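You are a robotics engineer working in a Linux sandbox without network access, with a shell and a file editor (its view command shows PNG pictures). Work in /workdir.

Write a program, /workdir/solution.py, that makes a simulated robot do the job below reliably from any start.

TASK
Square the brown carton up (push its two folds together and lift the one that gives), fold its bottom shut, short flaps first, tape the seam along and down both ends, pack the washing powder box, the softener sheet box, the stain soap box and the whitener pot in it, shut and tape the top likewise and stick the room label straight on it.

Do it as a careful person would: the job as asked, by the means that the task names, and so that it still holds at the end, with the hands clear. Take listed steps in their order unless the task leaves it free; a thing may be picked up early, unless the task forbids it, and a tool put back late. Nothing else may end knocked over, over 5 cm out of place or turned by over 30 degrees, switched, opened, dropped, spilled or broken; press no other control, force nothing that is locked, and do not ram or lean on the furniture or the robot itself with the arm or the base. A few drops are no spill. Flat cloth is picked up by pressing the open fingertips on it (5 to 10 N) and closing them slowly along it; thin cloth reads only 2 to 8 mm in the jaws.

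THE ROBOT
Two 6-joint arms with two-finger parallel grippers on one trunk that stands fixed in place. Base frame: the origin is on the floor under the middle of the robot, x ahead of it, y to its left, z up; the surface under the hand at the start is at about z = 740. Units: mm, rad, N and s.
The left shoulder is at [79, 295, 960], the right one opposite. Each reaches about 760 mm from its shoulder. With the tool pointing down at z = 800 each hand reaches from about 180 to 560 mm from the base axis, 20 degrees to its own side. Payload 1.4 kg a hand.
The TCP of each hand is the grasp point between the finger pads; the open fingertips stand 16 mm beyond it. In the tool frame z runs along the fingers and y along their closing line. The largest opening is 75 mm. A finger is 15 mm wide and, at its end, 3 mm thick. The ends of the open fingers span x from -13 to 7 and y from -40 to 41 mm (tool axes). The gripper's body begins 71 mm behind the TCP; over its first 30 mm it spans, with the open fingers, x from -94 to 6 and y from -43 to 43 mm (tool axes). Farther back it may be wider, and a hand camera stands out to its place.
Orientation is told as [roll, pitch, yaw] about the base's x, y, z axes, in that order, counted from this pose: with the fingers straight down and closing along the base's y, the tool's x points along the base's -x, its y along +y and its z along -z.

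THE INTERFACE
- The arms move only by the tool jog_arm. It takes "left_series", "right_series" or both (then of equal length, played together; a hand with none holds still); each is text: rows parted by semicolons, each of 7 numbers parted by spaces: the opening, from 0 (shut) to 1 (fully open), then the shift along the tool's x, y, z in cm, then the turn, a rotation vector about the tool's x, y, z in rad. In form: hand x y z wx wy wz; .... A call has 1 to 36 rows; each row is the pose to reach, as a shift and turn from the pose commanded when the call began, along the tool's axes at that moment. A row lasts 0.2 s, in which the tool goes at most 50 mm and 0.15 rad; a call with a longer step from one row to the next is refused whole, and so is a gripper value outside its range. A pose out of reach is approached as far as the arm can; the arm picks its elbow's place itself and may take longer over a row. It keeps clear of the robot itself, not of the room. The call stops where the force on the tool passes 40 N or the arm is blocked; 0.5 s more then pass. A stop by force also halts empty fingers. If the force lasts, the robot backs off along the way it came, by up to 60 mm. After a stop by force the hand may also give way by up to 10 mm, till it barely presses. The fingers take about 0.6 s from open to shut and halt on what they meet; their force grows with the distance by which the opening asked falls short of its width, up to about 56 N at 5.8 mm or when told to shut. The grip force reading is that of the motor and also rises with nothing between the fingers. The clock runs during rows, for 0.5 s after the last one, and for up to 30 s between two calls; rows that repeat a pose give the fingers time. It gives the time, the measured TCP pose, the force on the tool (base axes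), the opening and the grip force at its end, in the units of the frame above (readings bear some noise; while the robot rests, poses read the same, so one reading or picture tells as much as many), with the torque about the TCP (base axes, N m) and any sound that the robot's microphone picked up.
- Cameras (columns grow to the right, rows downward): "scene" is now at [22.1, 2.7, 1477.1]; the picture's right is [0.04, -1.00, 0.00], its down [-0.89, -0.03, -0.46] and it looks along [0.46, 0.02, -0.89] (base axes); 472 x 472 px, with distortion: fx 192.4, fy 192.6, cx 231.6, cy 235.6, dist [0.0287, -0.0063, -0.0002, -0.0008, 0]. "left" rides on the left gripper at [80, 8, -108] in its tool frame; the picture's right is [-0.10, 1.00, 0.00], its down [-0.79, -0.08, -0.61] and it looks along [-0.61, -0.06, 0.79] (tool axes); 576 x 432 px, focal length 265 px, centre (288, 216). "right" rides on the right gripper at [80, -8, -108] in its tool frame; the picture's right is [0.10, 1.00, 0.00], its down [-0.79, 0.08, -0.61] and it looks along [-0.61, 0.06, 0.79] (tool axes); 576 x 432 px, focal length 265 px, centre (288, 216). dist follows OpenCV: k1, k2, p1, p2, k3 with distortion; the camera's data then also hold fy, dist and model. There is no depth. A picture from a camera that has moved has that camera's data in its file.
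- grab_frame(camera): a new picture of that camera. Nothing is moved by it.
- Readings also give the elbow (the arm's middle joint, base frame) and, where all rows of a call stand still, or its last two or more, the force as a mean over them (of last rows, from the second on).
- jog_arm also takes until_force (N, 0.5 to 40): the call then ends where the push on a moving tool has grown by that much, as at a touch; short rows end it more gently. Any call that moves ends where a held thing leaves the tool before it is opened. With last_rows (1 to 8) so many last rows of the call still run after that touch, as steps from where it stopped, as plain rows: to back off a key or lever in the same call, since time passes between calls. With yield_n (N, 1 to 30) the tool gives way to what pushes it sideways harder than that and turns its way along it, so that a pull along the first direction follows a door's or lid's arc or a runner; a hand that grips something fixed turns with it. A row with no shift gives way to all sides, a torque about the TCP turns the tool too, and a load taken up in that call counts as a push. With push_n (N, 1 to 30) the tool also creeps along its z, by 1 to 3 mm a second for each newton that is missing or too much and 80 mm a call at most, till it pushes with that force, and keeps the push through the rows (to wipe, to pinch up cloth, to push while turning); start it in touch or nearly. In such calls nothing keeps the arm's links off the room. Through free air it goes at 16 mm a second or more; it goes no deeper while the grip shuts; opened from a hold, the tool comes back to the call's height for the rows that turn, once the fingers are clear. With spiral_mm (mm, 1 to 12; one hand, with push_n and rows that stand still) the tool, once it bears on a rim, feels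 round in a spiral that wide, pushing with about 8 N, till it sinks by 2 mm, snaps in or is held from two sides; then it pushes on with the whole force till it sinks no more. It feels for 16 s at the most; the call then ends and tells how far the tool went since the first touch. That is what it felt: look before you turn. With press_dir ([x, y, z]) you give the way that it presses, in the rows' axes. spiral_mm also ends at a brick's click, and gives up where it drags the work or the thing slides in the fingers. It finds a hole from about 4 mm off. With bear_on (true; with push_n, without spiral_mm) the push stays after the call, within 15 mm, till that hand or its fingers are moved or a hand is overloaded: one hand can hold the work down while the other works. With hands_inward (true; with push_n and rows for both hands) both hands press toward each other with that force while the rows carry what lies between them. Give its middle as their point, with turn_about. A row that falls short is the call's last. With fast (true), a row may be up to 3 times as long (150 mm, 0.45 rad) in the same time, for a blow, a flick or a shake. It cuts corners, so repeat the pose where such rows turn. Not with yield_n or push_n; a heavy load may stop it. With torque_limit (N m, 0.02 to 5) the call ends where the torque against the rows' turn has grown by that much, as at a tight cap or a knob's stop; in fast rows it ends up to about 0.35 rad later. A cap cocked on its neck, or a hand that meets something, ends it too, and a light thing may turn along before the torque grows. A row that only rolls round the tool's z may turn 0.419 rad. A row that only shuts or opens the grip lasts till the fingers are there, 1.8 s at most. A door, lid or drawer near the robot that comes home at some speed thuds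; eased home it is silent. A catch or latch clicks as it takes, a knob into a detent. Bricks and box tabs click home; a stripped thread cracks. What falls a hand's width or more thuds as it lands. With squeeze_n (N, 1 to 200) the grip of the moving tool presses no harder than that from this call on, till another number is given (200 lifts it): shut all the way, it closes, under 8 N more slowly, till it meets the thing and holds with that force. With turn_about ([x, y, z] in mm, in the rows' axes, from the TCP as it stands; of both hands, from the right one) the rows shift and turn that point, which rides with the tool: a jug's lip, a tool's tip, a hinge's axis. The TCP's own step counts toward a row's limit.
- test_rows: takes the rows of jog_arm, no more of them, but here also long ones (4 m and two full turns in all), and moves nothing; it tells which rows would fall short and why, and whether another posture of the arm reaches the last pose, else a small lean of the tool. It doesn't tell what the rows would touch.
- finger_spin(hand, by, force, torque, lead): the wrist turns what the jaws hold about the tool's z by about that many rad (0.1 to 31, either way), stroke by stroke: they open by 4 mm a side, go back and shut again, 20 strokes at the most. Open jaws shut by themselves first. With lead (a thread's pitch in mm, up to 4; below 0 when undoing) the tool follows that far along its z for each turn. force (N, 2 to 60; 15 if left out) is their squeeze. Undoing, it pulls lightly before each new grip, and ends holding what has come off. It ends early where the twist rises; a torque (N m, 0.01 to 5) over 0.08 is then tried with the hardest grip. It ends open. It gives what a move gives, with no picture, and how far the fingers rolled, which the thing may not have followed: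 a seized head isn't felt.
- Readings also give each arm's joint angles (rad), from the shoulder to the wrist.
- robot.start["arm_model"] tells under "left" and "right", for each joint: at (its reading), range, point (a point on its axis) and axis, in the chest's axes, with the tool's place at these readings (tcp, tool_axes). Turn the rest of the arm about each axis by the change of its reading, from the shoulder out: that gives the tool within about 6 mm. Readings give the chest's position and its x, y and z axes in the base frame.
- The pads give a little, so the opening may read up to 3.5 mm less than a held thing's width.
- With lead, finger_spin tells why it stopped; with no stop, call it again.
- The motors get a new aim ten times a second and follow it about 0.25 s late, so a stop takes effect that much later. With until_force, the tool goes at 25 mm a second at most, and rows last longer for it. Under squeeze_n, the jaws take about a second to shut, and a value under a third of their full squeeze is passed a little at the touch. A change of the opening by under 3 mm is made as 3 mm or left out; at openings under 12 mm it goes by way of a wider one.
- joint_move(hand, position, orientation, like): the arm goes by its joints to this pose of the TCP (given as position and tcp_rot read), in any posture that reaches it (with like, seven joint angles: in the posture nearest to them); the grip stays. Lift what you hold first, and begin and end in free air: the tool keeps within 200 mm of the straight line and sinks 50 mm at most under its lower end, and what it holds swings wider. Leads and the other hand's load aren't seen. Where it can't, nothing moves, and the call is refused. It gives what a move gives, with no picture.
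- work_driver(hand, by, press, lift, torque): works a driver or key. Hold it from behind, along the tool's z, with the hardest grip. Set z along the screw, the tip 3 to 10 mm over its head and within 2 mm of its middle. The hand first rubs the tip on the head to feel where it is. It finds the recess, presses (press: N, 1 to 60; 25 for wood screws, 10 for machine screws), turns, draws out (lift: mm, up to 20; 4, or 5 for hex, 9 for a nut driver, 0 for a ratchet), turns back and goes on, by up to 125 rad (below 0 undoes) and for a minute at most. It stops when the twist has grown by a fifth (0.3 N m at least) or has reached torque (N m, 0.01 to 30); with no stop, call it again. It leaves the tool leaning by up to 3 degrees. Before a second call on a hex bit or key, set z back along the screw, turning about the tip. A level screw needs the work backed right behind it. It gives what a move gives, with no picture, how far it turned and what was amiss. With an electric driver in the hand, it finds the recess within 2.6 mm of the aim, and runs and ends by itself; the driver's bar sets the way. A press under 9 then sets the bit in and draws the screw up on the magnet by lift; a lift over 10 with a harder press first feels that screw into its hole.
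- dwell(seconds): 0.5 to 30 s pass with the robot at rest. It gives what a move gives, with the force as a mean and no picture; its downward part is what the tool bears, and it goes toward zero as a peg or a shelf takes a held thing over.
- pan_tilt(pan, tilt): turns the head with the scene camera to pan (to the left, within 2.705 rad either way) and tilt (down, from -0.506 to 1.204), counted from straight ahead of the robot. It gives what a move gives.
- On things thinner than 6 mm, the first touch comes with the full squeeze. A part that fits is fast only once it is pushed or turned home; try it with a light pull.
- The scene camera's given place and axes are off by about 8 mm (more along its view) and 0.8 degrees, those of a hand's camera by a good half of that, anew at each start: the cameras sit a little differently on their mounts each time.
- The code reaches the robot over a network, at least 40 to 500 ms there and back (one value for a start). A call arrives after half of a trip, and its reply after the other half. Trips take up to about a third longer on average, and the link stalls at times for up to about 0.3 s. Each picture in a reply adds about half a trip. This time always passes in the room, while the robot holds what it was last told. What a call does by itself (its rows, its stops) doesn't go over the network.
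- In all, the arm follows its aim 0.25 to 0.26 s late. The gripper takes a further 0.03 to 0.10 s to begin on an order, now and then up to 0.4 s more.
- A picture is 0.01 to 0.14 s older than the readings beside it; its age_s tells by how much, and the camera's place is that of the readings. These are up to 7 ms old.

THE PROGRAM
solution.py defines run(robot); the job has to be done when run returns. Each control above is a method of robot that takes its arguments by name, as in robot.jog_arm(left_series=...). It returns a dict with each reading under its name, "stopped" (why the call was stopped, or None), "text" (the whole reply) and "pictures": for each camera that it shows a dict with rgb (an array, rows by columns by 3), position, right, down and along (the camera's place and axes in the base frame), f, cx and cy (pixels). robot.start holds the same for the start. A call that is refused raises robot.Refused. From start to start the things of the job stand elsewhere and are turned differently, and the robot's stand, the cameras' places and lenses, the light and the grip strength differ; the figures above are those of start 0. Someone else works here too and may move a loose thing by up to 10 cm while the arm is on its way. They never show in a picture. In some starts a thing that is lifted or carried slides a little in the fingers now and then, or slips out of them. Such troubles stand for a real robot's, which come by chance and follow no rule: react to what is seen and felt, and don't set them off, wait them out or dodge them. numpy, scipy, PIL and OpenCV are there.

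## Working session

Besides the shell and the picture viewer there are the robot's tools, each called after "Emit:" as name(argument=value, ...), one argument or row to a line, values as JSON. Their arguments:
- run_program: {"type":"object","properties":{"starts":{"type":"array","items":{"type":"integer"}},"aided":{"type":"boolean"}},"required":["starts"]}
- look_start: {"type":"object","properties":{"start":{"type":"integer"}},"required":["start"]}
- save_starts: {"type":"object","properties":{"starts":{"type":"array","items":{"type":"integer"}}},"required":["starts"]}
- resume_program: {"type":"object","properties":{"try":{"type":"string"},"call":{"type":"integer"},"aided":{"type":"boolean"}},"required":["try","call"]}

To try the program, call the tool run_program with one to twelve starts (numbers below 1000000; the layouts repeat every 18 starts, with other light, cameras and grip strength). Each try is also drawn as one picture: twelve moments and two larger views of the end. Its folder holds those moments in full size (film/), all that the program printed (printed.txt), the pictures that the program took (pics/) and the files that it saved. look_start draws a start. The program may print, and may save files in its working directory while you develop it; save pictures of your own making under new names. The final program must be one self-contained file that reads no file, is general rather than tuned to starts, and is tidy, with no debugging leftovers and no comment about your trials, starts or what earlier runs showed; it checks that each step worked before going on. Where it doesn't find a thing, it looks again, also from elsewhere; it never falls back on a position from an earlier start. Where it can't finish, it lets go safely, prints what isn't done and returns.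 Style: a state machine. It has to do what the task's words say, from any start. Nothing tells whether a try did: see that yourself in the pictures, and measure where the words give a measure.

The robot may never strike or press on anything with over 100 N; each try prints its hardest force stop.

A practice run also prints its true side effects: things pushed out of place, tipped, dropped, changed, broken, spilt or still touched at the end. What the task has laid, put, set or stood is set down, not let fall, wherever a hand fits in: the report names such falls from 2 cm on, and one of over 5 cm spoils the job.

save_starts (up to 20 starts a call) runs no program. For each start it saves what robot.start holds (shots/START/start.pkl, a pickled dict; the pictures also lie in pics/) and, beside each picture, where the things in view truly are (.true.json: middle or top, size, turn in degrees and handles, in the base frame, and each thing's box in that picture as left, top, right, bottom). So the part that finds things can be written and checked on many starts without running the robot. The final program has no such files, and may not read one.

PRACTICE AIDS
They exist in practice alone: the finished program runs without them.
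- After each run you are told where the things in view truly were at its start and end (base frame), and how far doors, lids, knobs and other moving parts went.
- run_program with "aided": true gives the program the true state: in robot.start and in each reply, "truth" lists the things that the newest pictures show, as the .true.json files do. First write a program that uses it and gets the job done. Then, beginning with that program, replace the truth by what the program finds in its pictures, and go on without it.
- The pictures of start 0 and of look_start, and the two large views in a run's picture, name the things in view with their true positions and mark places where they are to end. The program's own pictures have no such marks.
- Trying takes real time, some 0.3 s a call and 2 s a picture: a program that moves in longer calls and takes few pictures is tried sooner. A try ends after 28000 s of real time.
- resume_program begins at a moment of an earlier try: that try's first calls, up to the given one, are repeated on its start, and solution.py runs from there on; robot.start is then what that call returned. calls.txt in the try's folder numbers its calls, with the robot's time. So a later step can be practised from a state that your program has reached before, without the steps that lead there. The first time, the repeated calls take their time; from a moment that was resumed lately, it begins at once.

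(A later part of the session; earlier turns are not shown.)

```bash
cd /workdir && cat dev/lib.py && cat solution.py
```

```text
import numpy as np, cv2, time, os, pickle, json
from scipy.spatial.transform import Rotation as Rot
np.set_printoptions(precision=1,suppress=True,linewidth=220)
R0=np.diag([-1.,1,-1])
def V(*a): return np.array(a,float)
def unit(v): v=np.asarray(v,float); return v/np.linalg.norm(v)
def rpy2R(r): return Rot.from_euler('xyz',r).as_matrix()@R0
def R2rpy(R): return Rot.from_matrix(R@R0).as_euler('xyz')
def ori(r=0,p=0,y=0): return rpy2R(np.radians([r,p,y]))
def rot(ax,deg): return Rot.from_rotvec(unit(ax)*np.radians(deg)).as_matrix()
def rx(d): return rot([1,0,0],d)
def ry(d): return rot([0,1,0],d)
def rz(d): return rot([0,0,1],d)
def frame(z,x):
    z=unit(z); x=unit(np.asarray(x,float)-z*np.dot(x,z)); return np.column_stack([x,np.cross(z,x),z])
SIDE={'left':1,'right':-1}
LO=np.array([-2.58,-1.535,0.035,-1.535,0.035,-2.059]); HI=np.array([3.019,2.059,3.054,1.535,3.106,2.059])
def ik(h,p,R):
    s=SIDE[h]; W=np.asarray(p,float)-R@V(44,0,166.3)-V(60,300*s,960)
    a1=np.arctan2(W[1],W[0]); Q=rz(-np.degrees(a1))@R; z=Q[:,2]
    a5=np.arcsin(np.clip(z[1],-1,1)); ph=np.arctan2(-z[0],-z[2])
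    M=(ry(np.degrees(ph))@rx(np.degrees(a5))).T@Q@R0; a6=np.arctan2(M[1,0],M[0,0])
    u=np.hypot(W[0],W[1])-20+74*np.sin(ph); v=W[2]+74*np.cos(ph); d=np.hypot(u,v)
    L1,L2=264,np.hypot(245,60); c=(d*d-L1*L1-L2*L2)/(2*L1*L2)
    e=np.arccos(np.clip(c,-1,1)); a2=np.arctan2(u,v)-np.arctan2(L2*np.sin(e),L1+L2*np.cos(e))
    a3=e-np.arctan2(245,60); a4=ph-a2-a3
    q=V(-s*a1,a2,a3+np.pi/2,a4+np.pi/2,s*a5+np.pi/2,s*a6)
    mg=min(np.min(q-LO),np.min(HI-q),(L1+L2-d)/60)
    return q,mg
def fk(h,q):
    s=SIDE[h]; D=np.degrees; P=[]
    R=rz(D(-s*q[0])); p=V(60,300*s,960)+R@V(20,0,0); P.append(p)
    R=R@ry(D(q[1])); p=p+R@V(0,0,264); P.append(p)
    R=R@ry(D(q[2])-90); p=p+R@V(245,0,60); P.append(p)
    R=R@ry(D(q[3])-90); p=p+R@V(0,0,-74); P.append(p)
    R=R@rx(s*(D(q[4])-90))@rz(s*D(q[5]))@R0; p=p+R@V(44,0,166.3); P.append(p)
    return P,R
def q6(r,h): q=r[h+'_joint angles']; return V(q[0],q[1],*q[3:])
class Bot:
    def __init__(s,robot,res=None):
        s.r=robot; s.last=robot.start; s.n=0; s.truth=robot.start.get('truth',[])
        s.cmd={h:s.pose(h) for h in ('left','right')}
        s.g={h:min(1,s.last[h+'_grip_width']/74.5) for h in ('left','right')}
        s.log={}; s.strict=True
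        if res:
            import glob
            s.log=pickle.load(open(glob.glob(f'/workdir/runs/{res[0]:03d}*/state.pkl')[0],'rb')); s.n=res[1]
            s.cmd,s.g,s.last=s.log[s.n]
        import atexit
    def keep(s):
        s.log[s.n]=(dict(s.cmd),dict(s.g),{k:v for k,v in s.last.items() if k!='pictures'}); pickle.dump(s.log,open('state.pkl','wb'))
    def got(s,r):
        s.n+=1
        if 'left_position' in r: s.last=r
        if 'truth' in r: s.truth=r['truth']
        return r
    def T(s,name):
        for t in s.truth:
            if t['name']==name or t['name']=='brown carton '+name: return t
    def pose(s,h): return np.array(s.last[h+'_position'],float),rpy2R(s.last[h+'_tcp_rot'])
    def F(s,h): return np.array(s.last[h+'_wrist_force'])
    def pic(s,c,tag=None):
        r=s.got(s.r.grab_frame(camera=c)); s.keep(); p=r['pictures'][c]
        if tag: cv2.imwrite(f'{s.n:03d}_{c}_{tag}.png',p['rgb'][...,::-1])
        return p
    def head(s,pan,tilt): s.got(s.r.pan_tilt(pan=pan,tilt=tilt)); s.keep()
    def dwell(s,t): s.got(s.r.dwell(seconds=t)); s.keep()
    def jm(s,h,p,R,**k):
        s.got(s.r.joint_move(hand=h,position=[float(x) for x in p],orientation=[float(x) for x in R2rpy(R)],**k))
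        s.cmd[h]=(np.array(p,float),R); s.keep()
        return s.last
    def path(s,wps,step=40,rstep=0.13,hold=0,**k):
        """wps: list of dicts hand->(p,R[,g])"""
        hands=[h for h in ('left','right') if any(h in w for w in wps)]
        cur={h:(*s.cmd[h],s.g[h]) for h in hands}; rows=[]
        for w in wps:
            nx={h:cur[h] for h in hands}
            for h in hands:
                if h in w:
                    t=w[h]; nx[h]=(cur[h][0] if t[0] is None else np.array(t[0],float),cur[h][1] if t[1] is None else t[1],t[2] if len(t)>2 else cur[h][2])
            n=max([w.get('n',1)]+[int(np.ceil(max(np.linalg.norm(nx[h][0]-cur[h][0])/w.get('step',step),Rot.from_matrix(cur[h][1].T@nx[h][1]).magnitude()/rstep)-1e-6)) for h in hands])
            for i in range(1,n+1):
                rows.append({h:(cur[h][0]+(nx[h][0]-cur[h][0])*i/n,cur[h][1]@Rot.from_rotvec(Rot.from_matrix(cur[h][1].T@nx[h][1]).as_rotvec()*i/n).as_matrix(),nx[h][2]) for h in hands})
            cur=nx
        rows+=[rows[-1]]*hold
        for h in hands:
            ms=[ik(h,r[h][0],r[h][1]) for r in rows]; i=int(np.argmin([m[1] for m in ms]))
            if ms[i][1]<0:
                print('!! reach',h,'row',i,rows[i][h][0],np.round(ms[i][0],2).tolist(),round(ms[i][1],2))
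                if s.strict: raise SystemExit('reach')
        if DRY: s.check(rows,hands)
        while rows:
            part,rows=rows[:36],rows[36:]; kk=dict(k)
            for h in hands:
                p0,Ra=s.cmd[h]
                kk[h+'_series']='; '.join(' '.join('%.4f'%v for v in [r[h][2],*(Ra.T@(r[h][0]-p0)/10),*Rot.from_matrix(Ra.T@r[h][1]).as_rotvec()]) for r in part)
            s.got(s.r.jog_arm(**kk))
            for h in hands: s.cmd[h]=part[-1][h][:2]; s.g[h]=part[-1][h][2]
            extra=[l for l in s.last['text'].split('\n') if not l.startswith(('stops so far','clock','left_','right_','left joints','right joints','chest','head'))]
            if extra: print('  #',s.n,[e[:110] for e in extra])
            if s.last['stopped'] or 'push_n' in k or 'yield_n' in k:
                for h in hands: s.cmd[h]=s.pose(h)
            s.keep()
            if s.last['stopped'] and 'left the tool' in s.last['text']:
                i=int(s.last['text'].split('stopped in row ')[1].split()[0].strip(':;,')); rows=part[max(0,i-2):]+rows; continue
            if s.last['stopped'] and 'until_force' not in k and 'torque_limit' not in k and s.strict: s.show('STOP'); s.carton(); raise SystemExit('stopped')
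            if 'out of reach' in s.last['text'] and s.strict: print(s.last['text'][:600]); raise SystemExit('short')
            if s.last['stopped']: break
        return s.last
    obs=(); gun=None
    def check(s,rows,hands):
        import col,gun,inspect
        ln=[f.lineno for f in inspect.stack() if f.filename.endswith('solution.py')][:1]; o=[]
        for h in hands:
            r=np.array([col.clear(h,w[h],s.obs,True) for w in rows]); i=r[:,1].argmin()
            if r[:,0].min()<.08 or r[i,1]<12 or r[:,2].min()<12: o.append('%s ik %.2f obs %d@%d/%d room %d'%(h[0],r[:,0].min(),r[i,1],i,len(rows),r[:,2].min()))
        cur={h:(*s.cmd[h],s.g[h]) for h in SIDE}; aa=[]; gg=[]
        for w in rows[::2]+rows[-1:]:
            w={**cur,**w}; ex=None
            if s.gun is not None:
                P=gun.gunpts(w['right'],s.gun); ex=np.column_stack([P,np.full(len(P),3)]); gg.append(min(col.boxd(P,*x).min() for x in [*s.obs,col.PLAT,col.TABLE]))
            aa.append(col.armarm(w['left'],w['right'],ex))
        if min(aa)<15: o.append('arms %d'%min(aa))
        if gg and min(gg)<12: o.append('gun %d'%min(gg))
        if o: print('  line',ln,'; '.join(o))
    def move(s,**k):
        w={h:k.pop(h) for h in ('left','right','n') if h in k}
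        return s.path([w],**k)
    def settle(s,tol=1.5,it=3,**tg):
        for i in range(it):
            w={}
            for h,t in tg.items():
                p,R=s.pose(h); e=np.array(t[0])-p
                if np.linalg.norm(e)>tol: w[h]=(s.cmd[h][0]+e*0.9,s.cmd[h][1])
            if not w: break
            s.path([w],hold=1)
    def show(s,tag='',hands=('left','right')):
        for h in hands:
            p,R=s.pose(h); c=s.cmd[h]
            print(s.n,tag,h[0],'p',p,'err',p-c[0],'rerr',np.degrees(Rot.from_matrix(R@c[1].T).as_rotvec()),'F',s.F(h),'w',s.last[h+'_grip_width'],s.last[h+'_grasp_force'])
    def carton(s,tag=''):
        o=[]
        for t in s.truth:
            n=t['name']
            if n=='brown carton': o.insert(0,f"C{t['centre']} y{t['yaw']} t{t['tilt']}")
            elif n.startswith('brown carton') and 'now' in t: o.append(''.join(w[0] if w!='bottom' else 'B' for w in n.split()[2:])+'=%g'%t['now'])
        o=o[:1]+[x for x in o[1:] if abs(float(x.split('=')[1]))>1.5 and x[:2] not in('bw','rw')]+[x for x in o[1:] if x[:2]=='rw' and not any(y[:2]=='lw' for y in o)]
        print('   ',s.n,tag,o[0] if o else '',' '.join(sorted(o[1:])))
    def save(s):
        pickle.dump((s.cmd,s.g),open(f'state_{s.n}.pkl','wb'))
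def project(pic,P):
    d=np.atleast_2d(P)-pic['position']; z=d@pic['along']; x=d@pic['right']/z; y=d@pic['down']/z
    if 'dist' in pic:
        k1,k2,p1,p2,k3=pic['dist']; r2=x*x+y*y; g=1+k1*r2+k2*r2*r2+k3*r2**3
        x,y=x*g+2*p1*x*y+p2*(r2+2*x*x),y*g+p1*(r2+2*y*y)+2*p2*x*y
    return np.column_stack([pic['cx']+pic['f']*x,pic['cy']+pic.get('fy',pic['f'])*y])
def rays(pic,uv):
    uv=np.atleast_2d(np.asarray(uv,float))
    K=np.array([[pic['f'],0,pic['cx']],[0,pic.get('fy',pic['f']),pic['cy']],[0,0,1]])
    n=cv2.undistortPoints(uv.reshape(-1,1,2),K,np.array(pic.get('dist',np.zeros(5)),float)).reshape(-1,2)
    return n[:,:1]*pic['right']+n[:,1:]*pic['down']+np.array(pic['along'])
def ground(pic,uv,z=740):
    d=rays(pic,uv); return pic['position']+d*((z-pic['position'][2])/d[:,2:])
def loadpic(f):
    p={k:(np.array(v) if isinstance(v,list) else v) for k,v in json.load(open(f[:-4]+'.json')).items()}
    p['rgb']=cv2.imread(f)[...,::-1].copy(); return p
def lookpose(h,target,R,dist,ang=17):
    cam=V(80,8*SIDE[h],-108); d=V(-np.sin(np.radians(ang)),0,np.cos(np.radians(ang)))
    return np.asarray(target,float)-R@(cam+d*dist),R
def tip(p,R,off=(0,0,16)):
    """TCP pose that puts the tool point off at p"""
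    return np.asarray(p,float)-R@np.asarray(off,float),R
def jac(h,q,off=(0,0,0)):
    P,R=fk(h,q); p=P[-1]+R@np.asarray(off,float); J=np.zeros((6,6))
    for i in range(6):
        d=np.zeros(6); d[i]=1e-5; P2,R2=fk(h,q+d)
        J[:3,i]=(P2[-1]+R2@np.asarray(off,float)-p)/1e-5/1000; J[3:,i]=Rot.from_matrix(R2@R.T).as_rotvec()/1e-5
    return J
def jshow(b,h):
    q=q6(b.last,h); qc=ik(h,*b.cmd[h])[0]; tau=jac(h,q).T@np.r_[b.F(h),b.last[h+'_torque']]
    print('      J',h[0],'dq',np.round(q-qc,3).tolist(),'tau',np.round(tau,2).tolist())
KJ=V(80,80,80,11,11,11)
def load(h,pose,f,off=(0,0,16),m=(0,0,0)):
    """command that holds the hand at pose while its tip pushes with force f"""
    q=ik(h,*pose[:2])[0]; dq=jac(h,q,off).T@np.r_[f,m]/KJ
    P,R=fk(h,q+dq); return (P[-1],R,*pose[2:])
def clamp(h,c,Rc,kap=35,half=78):
    s=SIDE[h]; k=np.radians(kap)
    z=V(0,-s*np.cos(k),-np.sin(k)); x=V(0,-s*np.sin(k),np.cos(k))
    return tip(c+Rc@V(0,s*half,0),Rc@frame(z,x))
def both(c,Rc,f=0,half=78,g=0.8,kap=35,**k):
    w=dict(k)
    for h in SIDE:
        p=clamp(h,c,Rc,kap,half); w[h]=(*(load(h,p,Rc@V(0,-SIDE[h]*f,0)) if f else p),g)
    return w
import sys
DRY='dry' in os.path.basename(sys.argv[0]) if sys.argv else False
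DQMAX=V(.1,.1,.1,.3,.3,.2)
def servo(b,wps,gain=.8,n=2,rep=0,tol=4,say=None,keep=False):
    """wps: dicts hand->(p,R,g[,force]); each is one call, with the lag of the last call added"""
    if not keep or not hasattr(b,'dq'): b.dq={h:np.zeros(6) for h in SIDE}
    for k,w in enumerate(list(wps)+[wps[-1]]*rep):
        c={}
        for h in SIDE:
            if h not in w: continue
            t=w[h]; q=ik(h,*t[:2])[0]+b.dq[h]
            if len(t)>3: q=q+jac(h,q,(0,0,16)).T@np.r_[t[3],0,0,0]/KJ
            P,R=fk(h,q); c[h]=(P[-1],R,t[2])
        b.path([dict(c,n=w.get('n',n))]); E=[]
        for h in c:
            if not DRY: b.dq[h]=np.clip(b.dq[h]+gain*(ik(h,*w[h][:2])[0]-ik(h,*b.pose(h))[0]),-DQMAX,DQMAX)
            E.append(b.pose(h)[0]-w[h][0])
        if say: say(E)
        if k>=len(wps)-1 and max(map(np.linalg.norm,E))<tol: break
Bot.servo=servo
import sys; sys.path.insert(0,'/workdir/dev')
from col import *
def run(robot):
    b=Bot(robot,res=(48,47)); Z=V(0,0,1)
    c,psi=box(b,(372,-47,863,6)); Rc=rz(psi); print(c,psi)
    b.obs=panels(c,Rc,(56,0,0,0))
    p,R=b.pose('right'); b.path([dict(right=(p-R[:,2]*30+45*Z,R),n=3)])
    def S(h,x,z,f=4,lat=0):
        s=SIDE[h]; d=unit(V(s*z,0,-x)) if x>0 else V(s,0,0); t=np.clip(x/50,0,1)
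        R=aim(-40,45+15*t,30) if s>0 else aim(75-15*t,48+22*t,-20)
        return (*tip(c+Rc@V(s*(x-108),lat,48+z),rz(psi)@R),.02,Rc@d*f)
    b.path([dict(right=S("right",-28,98)[:3]),dict(right=S('right',-28,58)[:3])]); b.carton(); b.obs=()
    say=lambda E:(print(*E,end=''),b.carton())
    L=S('left',48,32); b.dq={'right':np.zeros(6),'left':ik('left',*b.cmd['left'])[0]-ik('left',*b.pose('left'))[0]}
    L=(*L[:3],V(0,0,0))
    b.servo([dict(left=L,right=S('right',*a)) for a in ((-15,58,0),(0,58,1),(15,56,2),(30,52,4),(42,43),(48,32))],say=say,keep=True)
    b.servo([dict(left=(*S('left',*a)[:3],V(0,0,0)),right=S('right',*a)) for a in ((51,15),(52,0),(50,-13),(47,-22))],rep=2,say=say,keep=True)
    b.show(); b.pic('scene')
    b.path([{h:S(h,50,20)[:3] for h in SIDE},{h:S(h,50,110)[:3] for h in SIDE}],hold=1); b.carton()
    c,psi=box(b,(372,-47,863,6)); Rc=rz(psi); print(c,psi); b.obs=panels(c,Rc,(90,90,0,0))
    def G(h,x,z,f=5):
        s=SIDE[h]; d=unit(V(0,-s*z,-x)) if x>0 else V(0,-s,0); t=np.clip(x/50,0,1)
        return (*tip(c+Rc@V(0,s*(73-x),48+z),aim(-s*75+psi/2,18+17*t,0)),.02,Rc@d*f)
    b.path([{h:G(h,-30,130)[:3] for h in SIDE},{h:G(h,-28,58)[:3] for h in SIDE}]); b.carton(); b.obs=()
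    b.servo([{h:G(h,*a) for h in SIDE} for a in ((-15,58,0),(0,58,1),(15,56,3),(30,52,5),(42,43),(48,32),(51,18),(52,5),(52,0))],rep=1,say=say)
    b.show(); b.pic('scene')
    b.path([{h:G(h,45,50)[:3] for h in SIDE},{h:G(h,-30,90)[:3] for h in SIDE}],hold=1); b.carton(); b.pic('scene')
```

```bash
cd /workdir && cat dev/st.py dev/col.py dev/gun.py dev/dry.py
```

```text
from lib import *
def flat_pose(b):
    t=b.T('brown carton'); Y=rz(t['yaw']+90); c=V(*t['centre']); c[2]=740
    return c-75*Y[:,1],t['yaw']+90
def drag(b,goal):
    c,a=flat_pose(b); G=0.02
    def w(c,a,z,f=0,**k):
        o=dict(k)
        for h,s in SIDE.items():
            p=tip(c+rz(a)@V(0,s*120,z),ori(0,-10,a-s*10)); o[h]=(*(load(h,p,[0,0,-f]) if f else p),G)
        return o
    b.path([w(c,a,120),w(c,a,25),w(c,a,6,n=3),w(c,a,6,6,n=2)],hold=2); b.show()
    b.path([w(goal,0,6,6,step=15)],hold=2); b.carton()
    c,a=flat_pose(b); goal=goal+(goal-c)
    b.path([w(goal,-a,6,6,step=15)],hold=2); b.carton()
    c,a=flat_pose(b)
    b.path([w(c,a,6,n=2),w(c,a,60,n=4)]); b.carton()
def square(b,yB,top=116,wait=4):
    c,a=flat_pose(b); Y=rz(a); offL=V(0,20,16); gL=.53
    P=lambda y,z: c+Y@V(0,y,z)
    RL=Y@ori(-25); RR=Y@ori(5); ey=Y[:,1]; ez=V(0,0,1)
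    b.path([dict(left=(*tip(P(205,70),RL,offL),gL),right=(*tip(P(-200,70),RR),.02)),dict(left=tip(P(203,25),RL,offL),right=tip(P(-198,25),RR)),dict(left=tip(P(203,-4),RL,offL),right=tip(P(-196,-6),RR),n=3)],hold=2); b.show()
    for f,z in ((3,0),(8,0),(14,0),(14,10),(14,20),(18,30),(22,40),(22,60)):
        b.move(left=load('left',tip(P(182-z*z/440,z-1),RL,offL),-f*ey+ez*(f*z/370+(1 if z else -1)),offL),right=load('right',tip(P(-192,0),RR),f*ey-5*ez),n=2,hold=1)
    b.show(); b.carton()
    off=V(0,20,14)
    def step(th,f,yC=-196,zC=0,al=5,n=3):
        k=np.clip((th-18)/72,0,1); t=np.radians(th)
        A=P(yC+153+220*np.cos(t),2+220*np.sin(t)); C=P(yC,zC); d=unit(C-A)
        RL=Y@ry(-25*k)@ori(-25-10*min(1,2*k)); RR=Y@ry(-10*k)@ori(al)
        return dict(left=load('left',tip(A,RL,off),f*d,off),right=load('right',tip(C,RR),-f*(d@ey)*ey-2*(zC<1)*ez),n=n)
    for s in ((20,12),(25,7),(35,5),(45,4),(55,3),(60,1,-196,10,10)):
        b.path([step(*s)],hold=1); b.carton()
    yC=yB-150-c[1]
    b.path([step(68,1,(yC-196)/2,15,25),step(78,1,yC,15,35),step(90,1,yC,15,45)],hold=1); b.carton()
    b.path([step(t,1,yC,15,58,n=1) for t in range(90,top-5,4)],hold=2); b.carton('top'); b.show()
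    for i in range(wait): b.dwell(30)
    b.path([step(t,0,yC,15,58,n=1) for t in range(top-8,89,-3)],hold=1); b.carton()
    p,R=b.cmd['left']; b.path([dict(left=(p+(0,50,15),R),n=10),dict(left=(p+(0,130,20),R),n=8)]); b.carton()
    p,R=b.cmd['right']; b.path([dict(right=(p+(0,-50,40),R)),dict(right=(p+(0,-80,150),R))]); b.carton()
def tube(b):
    """centre and axes (x: bottom to top, y: towards the front wall)"""
    f=V(*b.T('brown carton')['centre']); k=b.T('back wall'); 
    return (f+V(*k['centre']))/2,f-V(*k['centre']),V(*k['axis'])
def tipover(b,c,yaw,goal,z1,p0=-50,f=8,ang=90,g=.8,lift=55):
    Y=rz(yaw)
    b.path([both(c+V(0,0,90),Y@ry(p0+10),half=130,g=g),both(c,Y@ry(p0),half=110,g=g)],hold=1)
    b.path([both(c,Y@ry(p0),half=78,n=4,g=g),both(c,Y@ry(p0),f,n=3,g=g)],hold=2); b.show(); b.carton()
    hi=V(*goal,max(c[2],z1)+lift)
    b.path([both(hi,ry(p0),f,n=5,g=g)],hold=1); b.carton()
    b.path([both(hi+V(0,0,(z1-max(c[2],z1))*max(0,t-45)/45),ry(p0+t),f,g=g) for t in range(5,ang+1,5)],hold=1); b.show(); b.carton()
    b.path([both(V(*goal,z1-5),ry(p0+ang),f,n=6,g=g)],hold=2); b.show(); b.carton()
    b.path([both(V(*goal,z1),ry(p0+ang),0,n=3,g=g),both(V(*goal,z1+10),ry(p0+ang),0,half=120,n=3,g=g),both(V(*goal,z1+80),ry(0),0,half=150,g=g)],hold=1); b.carton()
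def clearp(h,q):
    P,R=fk(h,q); o=[]
    for a,b_,r in ((P[1],P[2],32),(P[2],P[3],35),(P[3],P[3]+R[:,2]*90,40)):
        for t in np.linspace(0,1,6):
            p=a+(b_-a)*t; o.append(np.hypot(max(p[0]-155,0),max(p[2]-890,0))-r)
    return min(o)
def margin(h,poses):
    m=9
    for p in poses:
        q,g=ik(h,*p[:2]); m=min(m,g,clearp(h,q)/100)
    return m
def tipover(b,c,yaw,goal,z1,f=8,ang=90,g=.8,lift=55,kap=35):
    Y=rz(yaw); I=np.eye(3); top=max(c[2],z1)+lift; G=V(*goal,0); Z=V(0,0,1)
    A=[(c+90*Z,Y,10,130,0,1),(c,Y,0,110,0,1)]
    B=[(c,Y,0,78,0,4),(c,Y,0,78,f,3)]
    C=[((c+G)/2*(1,1,0)+Z*top,rz(yaw/2),0,78,f,5)]+[(G+Z*(top+(z1+lift-top)*max(0,t-45)/45),I,t,78,f,1) for t in range(5,ang+1,5)]
    D=[(G+Z*(z1-5),I,ang,78,f,6)]
    E=[(G+Z*z1,I,ang,78,0,3),(G+Z*(z1+10),I,ang,120,0,3),(G+Z*(z1+80),I,ang-30,150,0,1)]
    def pose(h,w,p0):
        R=w[1]@ry(p0+w[2]); p=clamp(h,w[0],R,kap,w[3])
        return (*(load(h,p,R@V(0,-SIDE[h]*w[4],0)) if w[4] else p),g)
    P0={}
    for h in SIDE:
        sc={p0:margin(h,[pose(h,w,p0) for w in A+B+C[::3]+D+E]) for p0 in range(-70,-19,5)}; P0[h]=max(sc,key=sc.get); print(h,P0[h],round(sc[P0[h]],2))
    for part in (A,B,C,D,E):
        b.path([dict(n=w[5],**{h:pose(h,w,P0[h]) for h in SIDE}) for w in part],hold=2); b.carton()
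        if part is B or part is D: b.show()
def standup(b,c,yaw,th,goal,f=8,g=1,kap=30,up=40,lift=55):
    """tall tube with centre c, corner angle th -> standing bottom up"""
    Z=V(0,0,1); G=V(*goal,0); z1=863
    def pose(h,w,p0):
        c,yw,t,th,out,f=w[:6]; s=SIDE[h]; Rb=rz(yw)@ry(t); L=rx(th-90)
        R=Rb@L@ry(p0)
        at=c+Rb@(V(0,s*75,0)+L@V(0,s*(3+out),up))
        p=clamp(h,at,R,kap,0)
        return (*(load(h,p,Rb@V(0,-s*f,0)) if f else p),g)
    A=[(c+70*Z,yaw,10,th,50,0,1),(c,yaw,0,th,30,0,1)]
    B=[(c,yaw,0,th,0,0,4),(c,yaw,0,th,0,f,3)]
    B2=[(c*(1,1,0)+Z*853,yaw,0,90,0,f,3)]
    C=[((c+G)/2*(1,1,0)+Z*(z1+lift),yaw/2,0,90,0,f,5)]+[(G+Z*(z1+lift),0,t,90,0,f,1) for t in range(5,91,5)]
    D=[(G+Z*(z1-5),0,90,90,0,f,6)]
    E=[(G+Z*z1,0,90,90,0,0,3),(G+Z*(z1+10),0,90,90,40,0,3),(G+Z*(z1+80),0,60,90,70,0,1)]
    P0={}
    for h in SIDE:
        sc={p0:min(.15,margin(h,[pose(h,w,p0) for w in A+B+C[::3]+D+E])) for p0 in range(-90,-19,5)}; P0[h]=max(sc,key=sc.get); print(h,P0[h],round(sc[P0[h]],2))
    for part in (A,B[:1],B[1:],B2,C[:1],C[1:10],C[10:],D,E):
        b.path([dict(n=w[6],**{h:pose(h,w,P0[h]) for h in SIDE}) for w in part],hold=2); b.carton()
        if part is B2 or part is D: b.show()
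def cpose(h,c,t=0,out=0,f=0,p0=-70,up=40,kap=30,g=1,yaw=0,sh=0):
    """clamp pose; c tube centre, t pitch of the tube (0 lying, 90 standing), sh shear"""
    s=SIDE[h]; Rb=rz(yaw)@ry(t); d=rx(sh)@V(0,s,0)
    p=clamp(h,c+Rb@(75*d+V(0,s*(3+out),up)),Rb@ry(p0),kap,0)
    return (*(load(h,p,-f*Rb@d) if f else p),g)
def cl(c,n=1,**k): return dict(n=n,**{h:cpose(h,V(*c),**k) for h in SIDE})
def cw(c,psi=0,p=0,out=0,f=0,half=78,kap=30,g=1,**k):
    w=dict(k)
    for h,s in SIDE.items():
        P=clamp(h,V(*c),rz(psi)@ry(p),kap,half+out)
        w[h]=(*(load(h,P,rz(psi)@V(0,-s*f,0)) if f else P),g)
    return w
def box(b,dry=None):
    """centre of the walls and yaw of the seam, from the truth"""
    if DRY and dry: return V(*dry[:3]),dry[3]
    f=V(*b.T('brown carton')['centre']); k=V(*b.T('back wall')['centre']); d=f-k
    if d[1]<0: d=-d
    return (f+k)/2,np.degrees(np.arctan2(d[1],d[0]))-90
def arc(c,psi,n,d,al,rho=50,gap=8,lat=0):
    """point on the outer face of the flap with outward normal n (carton axes), turned in by al"""
    n=V(*n,0); a=np.radians(al); ez=V(0,0,1)
    return c+rz(psi)@(n*d+48*ez+rho*(ez*np.cos(a)-n*np.sin(a))+gap*(n*np.cos(a)+ez*np.sin(a))+lat*np.cross(ez,n))
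def c3(c,psi=0,p=0,out=0,f=0,half=78,kap=30,**k):
    w=cw(c,psi,p,out,f,half,kap,1,**k); w['right']=(*w['right'][:2],.02); return w
from st import *
import itertools
def boxpts(lo,hi,n=3): return np.array(list(itertools.product(*[np.linspace(a,b,n) for a,b in zip(lo,hi)])))
def handpts(h,g,tips=True):
    P=[]; w=g*37.5
    for s in (1,-1):
        for z in ([16,5] if tips else [])+[-12,-30,-55,-71]:
            k=min(1,(16-z)/71)
            for x in (7,-3-27*k,-13-52*k):
                for y in (w,w+3+22*k): P.append((x,s*y,z))
    P=np.array(P,float)
    cyl=np.array([(-44+33*np.cos(a),33*np.sin(a),z) for a in np.arange(8)*np.pi/4 for z in (-120,-145,-170,-195)])
    cam=boxpts((-15,-15,-28),(15,15,0))@ry(-38).T+V(80,8*SIDE[h],-108)
    return np.vstack([P,boxpts((-94,-43,-101),(6,43,-71)),cyl,cam,[(30,0,-125)]])
def hpts(h,pose,tips=True,g=None):
    g=pose[2] if len(pose)>2 else (g or 0)
    return pose[0]+handpts(h,g,tips)@pose[1].T
def armballs(h,pose):
    q,m=ik(h,*pose[:2]); P,R=fk(h,q); o=[]
    for a,b,r in ((P[0],P[1],42),(P[1],P[2],36),(P[2],P[3],36)):
        o+=[(*(a+(b-a)*t),r) for t in np.linspace(0,1,7)]
    return np.array(o),m
def boxd(P,c,R,half):
    d=np.abs((P-c)@R)-half
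    return np.linalg.norm(np.maximum(d,0),axis=1)+np.minimum(d.max(1),0)
def panels(c,Rc,fl=(0,0,0,0),low=(0,0,0,0),hollow=True):
    """c wall centre; Rc x seam, z up; fl angles of upper flaps (-x,+x,-y,+y), None = absent"""
    o=[]
    for i,(n,d,L) in enumerate(((V(-1,0,0),110,75),(V(1,0,0),110,75),(V(0,-1,0),75,110),(V(0,1,0),75,110))):
        t=np.cross(V(0,0,1),n); ez=V(0,0,1)
        o.append((c+Rc@(n*d),Rc@np.column_stack([t,n,ez]),V(L,2,48)))
        for sg,ang in ((1,fl[i]),(-1,low[i])):
            if ang is None: continue
            a=np.radians(ang); u=sg*ez*np.cos(a)-n*np.sin(a)
            o.append((c+Rc@(n*d+sg*48*ez+37.5*u),Rc@np.column_stack([t,np.cross(u,t),u]),V(L,2,37.5)))
    return o
PLAT=(V(-100,0,600),np.eye(3),V(255,600,290)); MAST=(V(-40,0,1200),np.eye(3),V(45,35,400)); TABLE=(V(400,0,640),np.eye(3),V(900,900,100))
def clear(h,pose,obs=(),tips=False):
    """ik margin, hand clearance to obs, arm/hand clearance to platform, mast"""
    B,m=armballs(h,pose); P=hpts(h,pose,tips)
    co=min([99]+[min(boxd(P,*o).min(),(boxd(B[:,:3],*o)-B[:,3]).min()) for o in obs])
    cr=min(min(boxd(P,*o).min(),(boxd(B[7:,:3],*o)-B[7:,3]).min()) for o in (PLAT,MAST,TABLE))
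    return m,co,cr
def armarm(L,R,extra=None):
    S=[]
    for h,p in (('left',L),('right',R)):
        P=hpts(h,p); S.append(np.vstack([armballs(h,p)[0],np.column_stack([P,np.full(len(P),3)])]))
    if extra is not None: S[1]=np.vstack([S[1],extra])
    return (np.linalg.norm(S[0][:,None,:3]-S[1][None,:,:3],axis=2)-S[0][:,None,3]-S[1][None,:,3]).min()
def score(h,poses,obs=(),tips=False):
    """worst margin: joints in rad, clearances in units of 80 mm"""
    r=np.array([clear(h,p,obs[i] if obs and isinstance(obs[0],list) else obs,tips) for i,p in enumerate(poses)]).min(0)
    return min(r[0],r[1]/80,r[2]/80),r
def ear(h,c,Rc,phi,p=0,cam=1,half=73,rho=50,lat=0,g=0):
    """pinch on the upper flap at side s (carton axes: z up the tube, y to the left); phi outward bend"""
    s=SIDE[h]; a=np.radians(phi); u=V(0,s*np.sin(a),np.cos(a)); ex=V(1,0,0); k=np.radians(p)
    z=-u*np.cos(k)+ex*np.sin(k); x=cam*(ex*np.cos(k)+u*np.sin(k))
    return (*tip(c+Rc@(V(lat,s*half,48)+rho*u),Rc@frame(z,x),(0,0,10)),g)
def earw(c,Rc,phi,p=0,th=90,lat=0,g=0,hands=('left','right'),stage=2,**k):
    """stage 0 before the flap, 1 round its edge, 2 pinched"""
    w=dict(k); t=np.radians(th)
    for h in hands:
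        s=SIDE[h]; cc=V(*c)+Rc@V(s*75*np.cos(t),0,0); half=75*np.sin(t)-2
        P=ear(h,cc,Rc,phi,p,-1,half,50,lat,g)
        if stage<2:
            e=cc+Rc@V(lat,s*half,123); P=(*tip(e,P[1],(0,0,-8 if stage else 45)),1)
        w[h]=P
    return w
def view(h,eye,target,angs=(25,38,50),g=1):
    """best hand pose with its camera at eye and target in view"""
    d=unit(V(*target)-V(*eye)); best=None
    for ang in angs:
        dt=V(-np.sin(np.radians(ang)),0,np.cos(np.radians(ang)))
        for ro in range(0,360,15):
            R=rot(d,ro)@frame(d,(0.01,0.02,1))@frame(dt,(1,0,0)).T
            P=(V(*eye)-R@V(80,8*SIDE[h],-108),R,g); s=min(score(h,[P])[0],.3)-ang/1000
            if best is None or s>best[0]: best=(s,P)
    return best[1]
def jline(h,A,B,n=10,lift=0):
    """waypoints from pose A to pose B, straight in joint angles"""
    qa,qb=ik(h,*A[:2])[0],ik(h,*B[:2])[0]; o=[]
    for t in np.linspace(0,1,n+1)[1:]:
        P,R=fk(h,qa+(qb-qa)*t); o.append({h:(P[-1]+V(0,0,lift*np.sin(np.pi*t)),R,*B[2:])})
    return o
def fpt(c,Rc,i,al,rho=55,gap=3,lat=0):
    """point on the outer face of upper flap i (-x,+x,-y,+y), turned in by al; and the inward normal"""
    n,d=((V(-1,0,0),108),(V(1,0,0),108),(V(0,-1,0),73),(V(0,1,0),73))[i]; a=np.radians(al); ez=V(0,0,1)
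    m=n*np.cos(a)+ez*np.sin(a)
    return V(*c)+Rc@(n*d+48*ez+rho*(ez*np.cos(a)-n*np.sin(a))+gap*m+lat*np.cross(ez,n)),-Rc@m
def aim(az,el,roll=0):
    """tool pointing to azimuth az, el degrees below level, rolled from camera-below"""
    return rz(az)@ry(el-90)@R0@rz(roll)
def best(h,f,grid,top=5):
    o=[]
    for g in itertools.product(*grid):
        poses,obs=f(*g); o.append((*score(h,poses,obs),g))
    o.sort(key=lambda t:-t[0])
    for s,r,g in o[:top]: print(h,g,round(s,2),np.round(r,2).tolist())
    return o
def shortw(c,psi,an,af,gap=3,fn=None,ff=None,rho=50,**k):
    w=dict(k); Rc=rz(psi)
    for h,i,a,f in (('left',0,an,fn),('right',1,af,ff)):
        if a is None: continue
        t=np.clip(a/90,0,1); R=aim(-35,50+10*t,0) if i==0 else aim(90,38+28*t,30)
        p,n=fpt(c,Rc,i,a,rho,gap); w[h]=(*load(h,tip(p,R),n*(min(4,a/7) if f is None else f)),.02)
    return w
def longw(c,psi,a,gap=3,f=None,rho=50,lat=(0,0),hands=('left','right'),**k):
    w=dict(k); Rc=rz(psi)
    for h,i,l in (('left',3,lat[0]),('right',2,lat[1])):
        if h not in hands: continue
        t=np.clip(a/90,0,1); R=aim(-SIDE[h]*80+psi/2,15+30*t,0)
        p,n=fpt(c,Rc,i,a,rho,gap,l); w[h]=(*load(h,tip(p,R),n*(min(5,a/6) if f is None else f)),.02)
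    return w
def fpinch(c,Rc,a=60,cam=-1,lat=30,be=0,rho=50,g=0,back=0):
    """diagonal pinch on the far (+x) short flap; be = tool tilt out of the flap's plane"""
    u=V(np.sin(np.radians(be)),0,np.cos(np.radians(be))); k=np.radians(a); ey=V(0,1,0)
    z=-u*np.cos(k)+ey*np.sin(k); x=cam*(ey*np.cos(k)+u*np.sin(k))
    return (*tip(c+Rc@(V(108,lat,48+rho)+back*u),Rc@frame(z,x),(0,0,10)),g)
def hook(c,psi,al,f=0,up=0,over=25,az=15,**k):
    """right finger laid over the edge of the far short flap, turned in by al"""
    Rc=rz(psi); t=np.clip((al-30)/70,0,1); R=aim(az+psi,30+35*t,0)
    e,n=fpt(c,Rc,1,al,75,0); p,_=fpt(c,Rc,1,al,52,3)
    A=tip(e,R,(7,0,16-over)); B=tip(p,R,(4,0,16)); m=np.clip((al-30)/30,0,1)
    d=unit(V(0,0,-1)+m*n)
    return dict(k,right=(*load('right',(A[0]*(1-m)+B[0]*m+V(0,0,up),R),f*d),.02))
def endpose(b,name='left',dry=(375,-20,863,0)):
    """carton centre and yaw as the far short wall implies them"""
    if DRY: return V(*dry[:3]),dry[3]
    t=b.T(name+' wall'); ax=V(*b.T(name+' bottom flap')['axis']); psi=(np.degrees(np.arctan2(ax[1],ax[0]))+180)%180-90
    c=V(*t['centre'])-rz(psi)@V(110,0,0); c[2]=863; return c,psi
def epinch(c,Rc,s,p,lat,rho=50,g=0,cam=1,half=73):
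    """pinch on the long flap at side s, tool turned by p in the flap's plane"""
    k=np.radians(p); u=V(0,0,1); ex=V(1,0,0)
    z=-u*np.cos(k)-ex*np.sin(k); x=cam*(-ex*np.cos(k)+u*np.sin(k))
    return (*tip(c+Rc@(V(lat,s*half,48+rho)),Rc@frame(z,x),(0,0,10)),g)
def nearpose(b,dry=(375,-20,863,0),name='right'):
    if DRY: return V(*dry[:3]),dry[3]
    t=b.T(name+' wall'); ax=V(*b.T(name+' bottom flap')['axis']); psi=(np.degrees(np.arctan2(ax[1],ax[0]))+180)%180-90
    c=V(*t['centre'])+rz(psi)@V(110,0,0); c[2]=863; return c,psi
def tipnow(b,h,off=(0,0,16)):
    p,R=b.pose(h); return p+R@V(*off)
def pfold(c,Rc,al,a=55,lat=20,rho=48,g=0,back=0):
    """diagonal pinch on the far short flap, turned in by al"""
    H=c+Rc@V(108,0,48); Q=Rc@ry(-al); k=np.radians(a); u=V(0,0,1); ey=V(0,1,0)
    R=Q@frame(-u*np.cos(k)+ey*np.sin(k),-(ey*np.cos(k)+u*np.sin(k)))
    return (*tip(H+Q@V(0,lat,rho),R,(0,0,10+back)),g)
from st import *
ROLL=V(141.5,-50.5,0); 
def grip(gam,ug=-85,flip=1,deep=8):
    """tool pose in gun frame"""
    g=np.radians(gam); z=V(np.sin(g),0,-np.cos(g)); x=flip*V(-np.cos(g),0,-np.sin(g))
    return V(ug,-17,0)+deep*z,frame(z,x)
def gunR(psi,beta):
    b=np.radians(beta); u=V(np.cos(b),0,-np.sin(b)); v=V(np.sin(b),0,np.cos(b))
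    return rz(psi)@np.column_stack([u,v,np.cross(u,v)])
def hand(roller,Rg,G): return roller+Rg@(G[0]-ROLL),Rg@G[1]
def tpath(H):
    return [(150,H-40,85),(122,H-50,85),(122,H+5,85),(90,H+12,75),(30,H+12,70),(-40,H+12,50),(-110,H+12,35),(-122,H-30,35),(-122,H-75,35),(-122,H-75,60)]
if __name__=='__main__':
  for cx in (360,420):
    for flip in (1,-1):
      print('cx',cx,'flip',flip,' psi 15..-75')
      for gam in (-30,-15,0,15,30,45):
        G=grip(gam,flip=flip); o=[]
        for psi in range(15,-76,-15):
            o.append('/'.join('%5.2f'%margin('right',[hand(V(cx,-20,z)+rz(psi)@V(s,0,0),gunR(psi,be),G) for s,z,be in tpath(H)]) for H in (911,836)))
        print('%4d'%gam,'  '.join(o))
def gunpose(b,dry=None):
    if DRY and dry: return V(*dry[:2],769),dry[2]
    t=b.T('red tape gun'); print('   gun',t['centre'],t['yaw'],t['tilt']); return V(*t['centre']),t['yaw']
def swing(b,c,yaw,by):
    P0=c+rz(yaw)@V(50,0,0); sg=np.sign(by)
    def w(a,gap,z,**k):
        p=P0+rz(yaw+a)@V(-135,-17+sg*(22+gap),0); p[2]=z
        return dict(k,right=(*tip(p,ori(0,0,60 if sg>0 else -80)),.02))
    b.path([w(0,20,930),w(0,20,762)],hold=1)
    b.path([w(a,0,762,n=2) for a in np.linspace(0,by,7)],hold=2)
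    b.path([w(by,25,762,n=2),w(by,25,900)])
GUNPTS=np.array([(u,v,w) for w in (-29,29) for u,v in [(35.5+54*np.cos(a),8.5+54*np.sin(a)) for a in np.arange(12)*np.pi/6]+[(141.5+12*np.cos(a),-50.5+12*np.sin(a)) for a in np.arange(8)*np.pi/4]+[(130,-25)]]+[(u,v,w) for u in (-153,-93,-33) for v in (-29,-5) for w in (-19,19)])
def gunof(pose,G):
    Rg=pose[1]@G[1].T; return pose[0]-Rg@G[0],Rg
def gunpts(pose,G):
    c,Rg=gunof(pose,G); return c+GUNPTS@Rg.T
def gload(P,G,f=(0,0,0),W=5.8,dq=0):
    """command that holds the gun at hand pose P while its roller pushes with f"""
    q=ik('right',*P[:2])[0]; com=G[1].T@(V(20,0,0)-G[0]); ro=G[1].T@(ROLL-G[0])
    d=(jac('right',q,com).T@V(0,0,W,0,0,0)+jac('right',q,ro).T@np.r_[f,0,0,0])/KJ
    A,R=fk('right',q+d+dq); return A[-1],R
def roller(P,G):
    c,Rg=gunof(P,G); u=Rg[:,0]
    return c+Rg@ROLL,np.degrees(np.arctan2(-u[2],Rg[2,1]))
def truegun(b,G):
    """gun centre and axes from the truth"""
    c0,R0_=gunof(b.pose('right'),G); t=b.T('red tape gun')
    if DRY or not t or 'handles' not in t: return c0,R0_
    from scipy.optimize import least_squares
    c=V(*t['centre']); h=V(*t['handles'][0])
    def f(w):
        R=Rot.from_rotvec(w).as_matrix()@R0_
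        return np.r_[c+R@V(-93,-17.5,0)-h,2*(np.degrees(np.arccos(R[2,2]))-t['tilt']),w*3]
    return c,Rot.from_rotvec(least_squares(f,np.zeros(3)).x).as_matrix()@R0_
def trueG(b,G):
    """grip transform that makes the readings agree with the truth now"""
    c,R=truegun(b,G); p,Rh=b.pose('right'); return R.T@(p-c),R.T@Rh
"""dry run of solution.py: rows are taken as reached, truth stays as at the start"""
import sys,os,re,glob; sys.path[:0]=['/workdir','/workdir/dev']
from lib import *
import lib
class Fake:
    def __init__(s):
        src=open('/workdir/solution.py').read(); m=re.search(r'res=\((\d+),(\d+)\)',src)
        if m: s.start=pickle.load(open(glob.glob(f'/workdir/runs/{int(m[1]):03d}*/state.pkl')[0],'rb'))[int(m[2])][2]
        else:
            n=sys.argv[1] if len(sys.argv)>1 else '0'; s.start=pickle.load(open(f'/workdir/shots/{n}/start.pkl','rb'))
            s.start['truth']=[t for f in glob.glob(f'/workdir/shots/{n}/pics/*true.json') for t in json.load(open(f))['things']]
        s.l=dict(s.start); s.l.update(text='clock',stopped=None); s.t=0
    def __getattr__(s,n):
        def f(**k):
            if n=='grab_frame': return dict(pictures={k['camera']:dict(rgb=np.zeros((4,4,3),np.uint8))})
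            s.t+=k.get('seconds',.6)+.2*max(k.get(h+'_series','').count(';')+1 for h in SIDE)
            return s.l
        return f
keep=Bot.keep
def k2(s):
    for h in SIDE: s.last[h+'_position']=s.cmd[h][0]; s.last[h+'_tcp_rot']=R2rpy(s.cmd[h][1])
Bot.keep=k2; Bot.show=Bot.carton=lambda *a,**k:None
os.chdir('/tmp'); import solution; r=Fake(); solution.run(r); print('dry ok, %.0f s'%r.t)
```

View /workdir/start0/pics/000_scene.png

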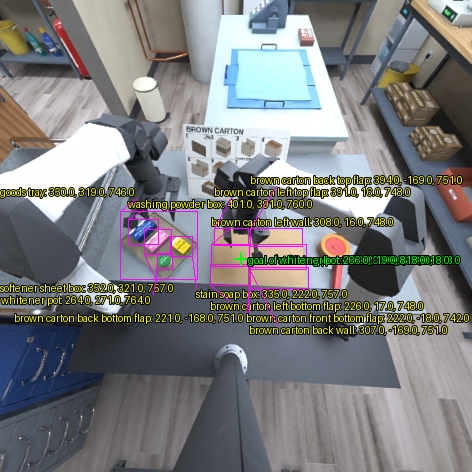

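```bash
cd /workdir && ls runs/049_start0 runs/049_start0/film && cat runs/049_start0/printed.txt && tail -15 runs/049_start0/calls.txt | cut -c1-200; nproc; free -g
```

```text
runs/049_start0:
calls.txt
film
film.png
printed.txt
solution.py
state.pkl

runs/049_start0/film:
00_76s.png
01_76s.png
02_81s.png
03_81s.png
04_86s.png
05_86s.png
06_91s.png
07_91s.png
08_97s.png
09_97s.png
10_98s.png
11_98s.png
[372.5 -47.5 864. ] 3.3664606634298053
    49  C[368.0, 29.0, 864.0] y-173.0 t90 bBf=-1.7 lBf=2.2 lw=85.9 rBf=56.3
[ 4.9  2.7 -1.7] [ 3.7 -3.4 -8.8]    50  C[373.0, 17.0, 864.0] y-170.0 t90 bBf=-2.8 lBf=3.4 lw=85.3 rBf=55.9
[0.3 2.3 0.2] [ 2.4 -0.6 -2.3]    51  C[370.0, 18.0, 866.0] y-170.0 t90 bBf=-3.2 lBf=9.2 lw=84.8 rBf=54.5
[-1.   1.6  0.2] [ 7.1  6.3 -1.1]    52  C[368.0, 23.0, 866.0] y-167.0 t90 bBf=-6.7 lBf=14.7 lw=82.6 rBf=54.6
[-3.9 -0.5  0.3] [-1.5 -2.7 -2. ]    53  C[365.0, 19.0, 867.0] y-168.0 t90 bBf=-6.5 lBf=30 lw=82.9 rBf=55.3
[-4.7 -1.1  0. ] [ 1.7 -2.8 12. ]    54  C[365.0, 17.0, 868.0] y-169.0 t90 bBf=-6.2 fBf=-1.6 lBf=33.2 lw=83.1 rBf=55.6
[-5.6 -1.9 -0.6] [-0.3 -1.1 11. ]    55  C[358.0, 17.0, 864.0] y-168.0 t90 bBf=-6.1 fBf=-2.9 lBf=41.7 lw=83.2 rBf=55.7
[-4.1 -2.5  9.5] [ 2.   1.3 17.5]    56  C[359.0, 16.0, 864.0] y-167.0 t90 bBf=-8.5 fBf=-4.4 lBf=49.9 lw=83.3 rBf=62.5
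  # 57 ['right hand out of reach, approached as far as the arm can: row 1 (row 1: the arm would meet the other arm; sho']
clock: 98.4
left_position: [310.4, -47.0, 943.0]
left_tcp_rot: [0.283, -0.475, -1.225]
left_wrist_force: [-3.6, -0.5, 9.1]
left_torque: [0.05, 0.13, 0.04]
left_grip_width: 1.0
left_grasp_force: 0.1
left_joint angles: [1.038, 0.304, 0.0, 1.676, 0.646, 1.765, -0.169]
left_elbow: [110.1, 214.9, 1212.0]
right_position: [427.3, -50.4, 948.2]
right_tcp_rot: [-0.127, -0.31, 1.466]
right_wrist_force: [2.7, -1.3, 6.5]
right_torque: [-0.01, -0.02, 0.07]
right_grip_width: 1.0
right_grasp_force: 0.1
right_joint angles: [0.614, 0.506, 0.0, 1.309, 1.021, 1.426, -0.81]
right_elbow: [181.1, -214.9, 1191.1]
ri
short
43 83.1 s jog_arm
44 84.1 s jog_arm
45 85.2 s jog_arm
46 86.2 s jog_arm
47 87.4 s jog_arm
48 88.7 s jog_arm
49 90.3 s jog_arm
50 91.3 s jog_arm
51 92.4 s jog_arm
52 93.4 s jog_arm
53 94.4 s jog_arm
54 95.5 s jog_arm
55 96.5 s jog_arm
56 97.6 s jog_arm
57 98.4 s jog_arm
2
               total        used        free      shared  buff/cache   available
Mem:               3           0           3           0           0           3
Swap:              0           0           0
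```

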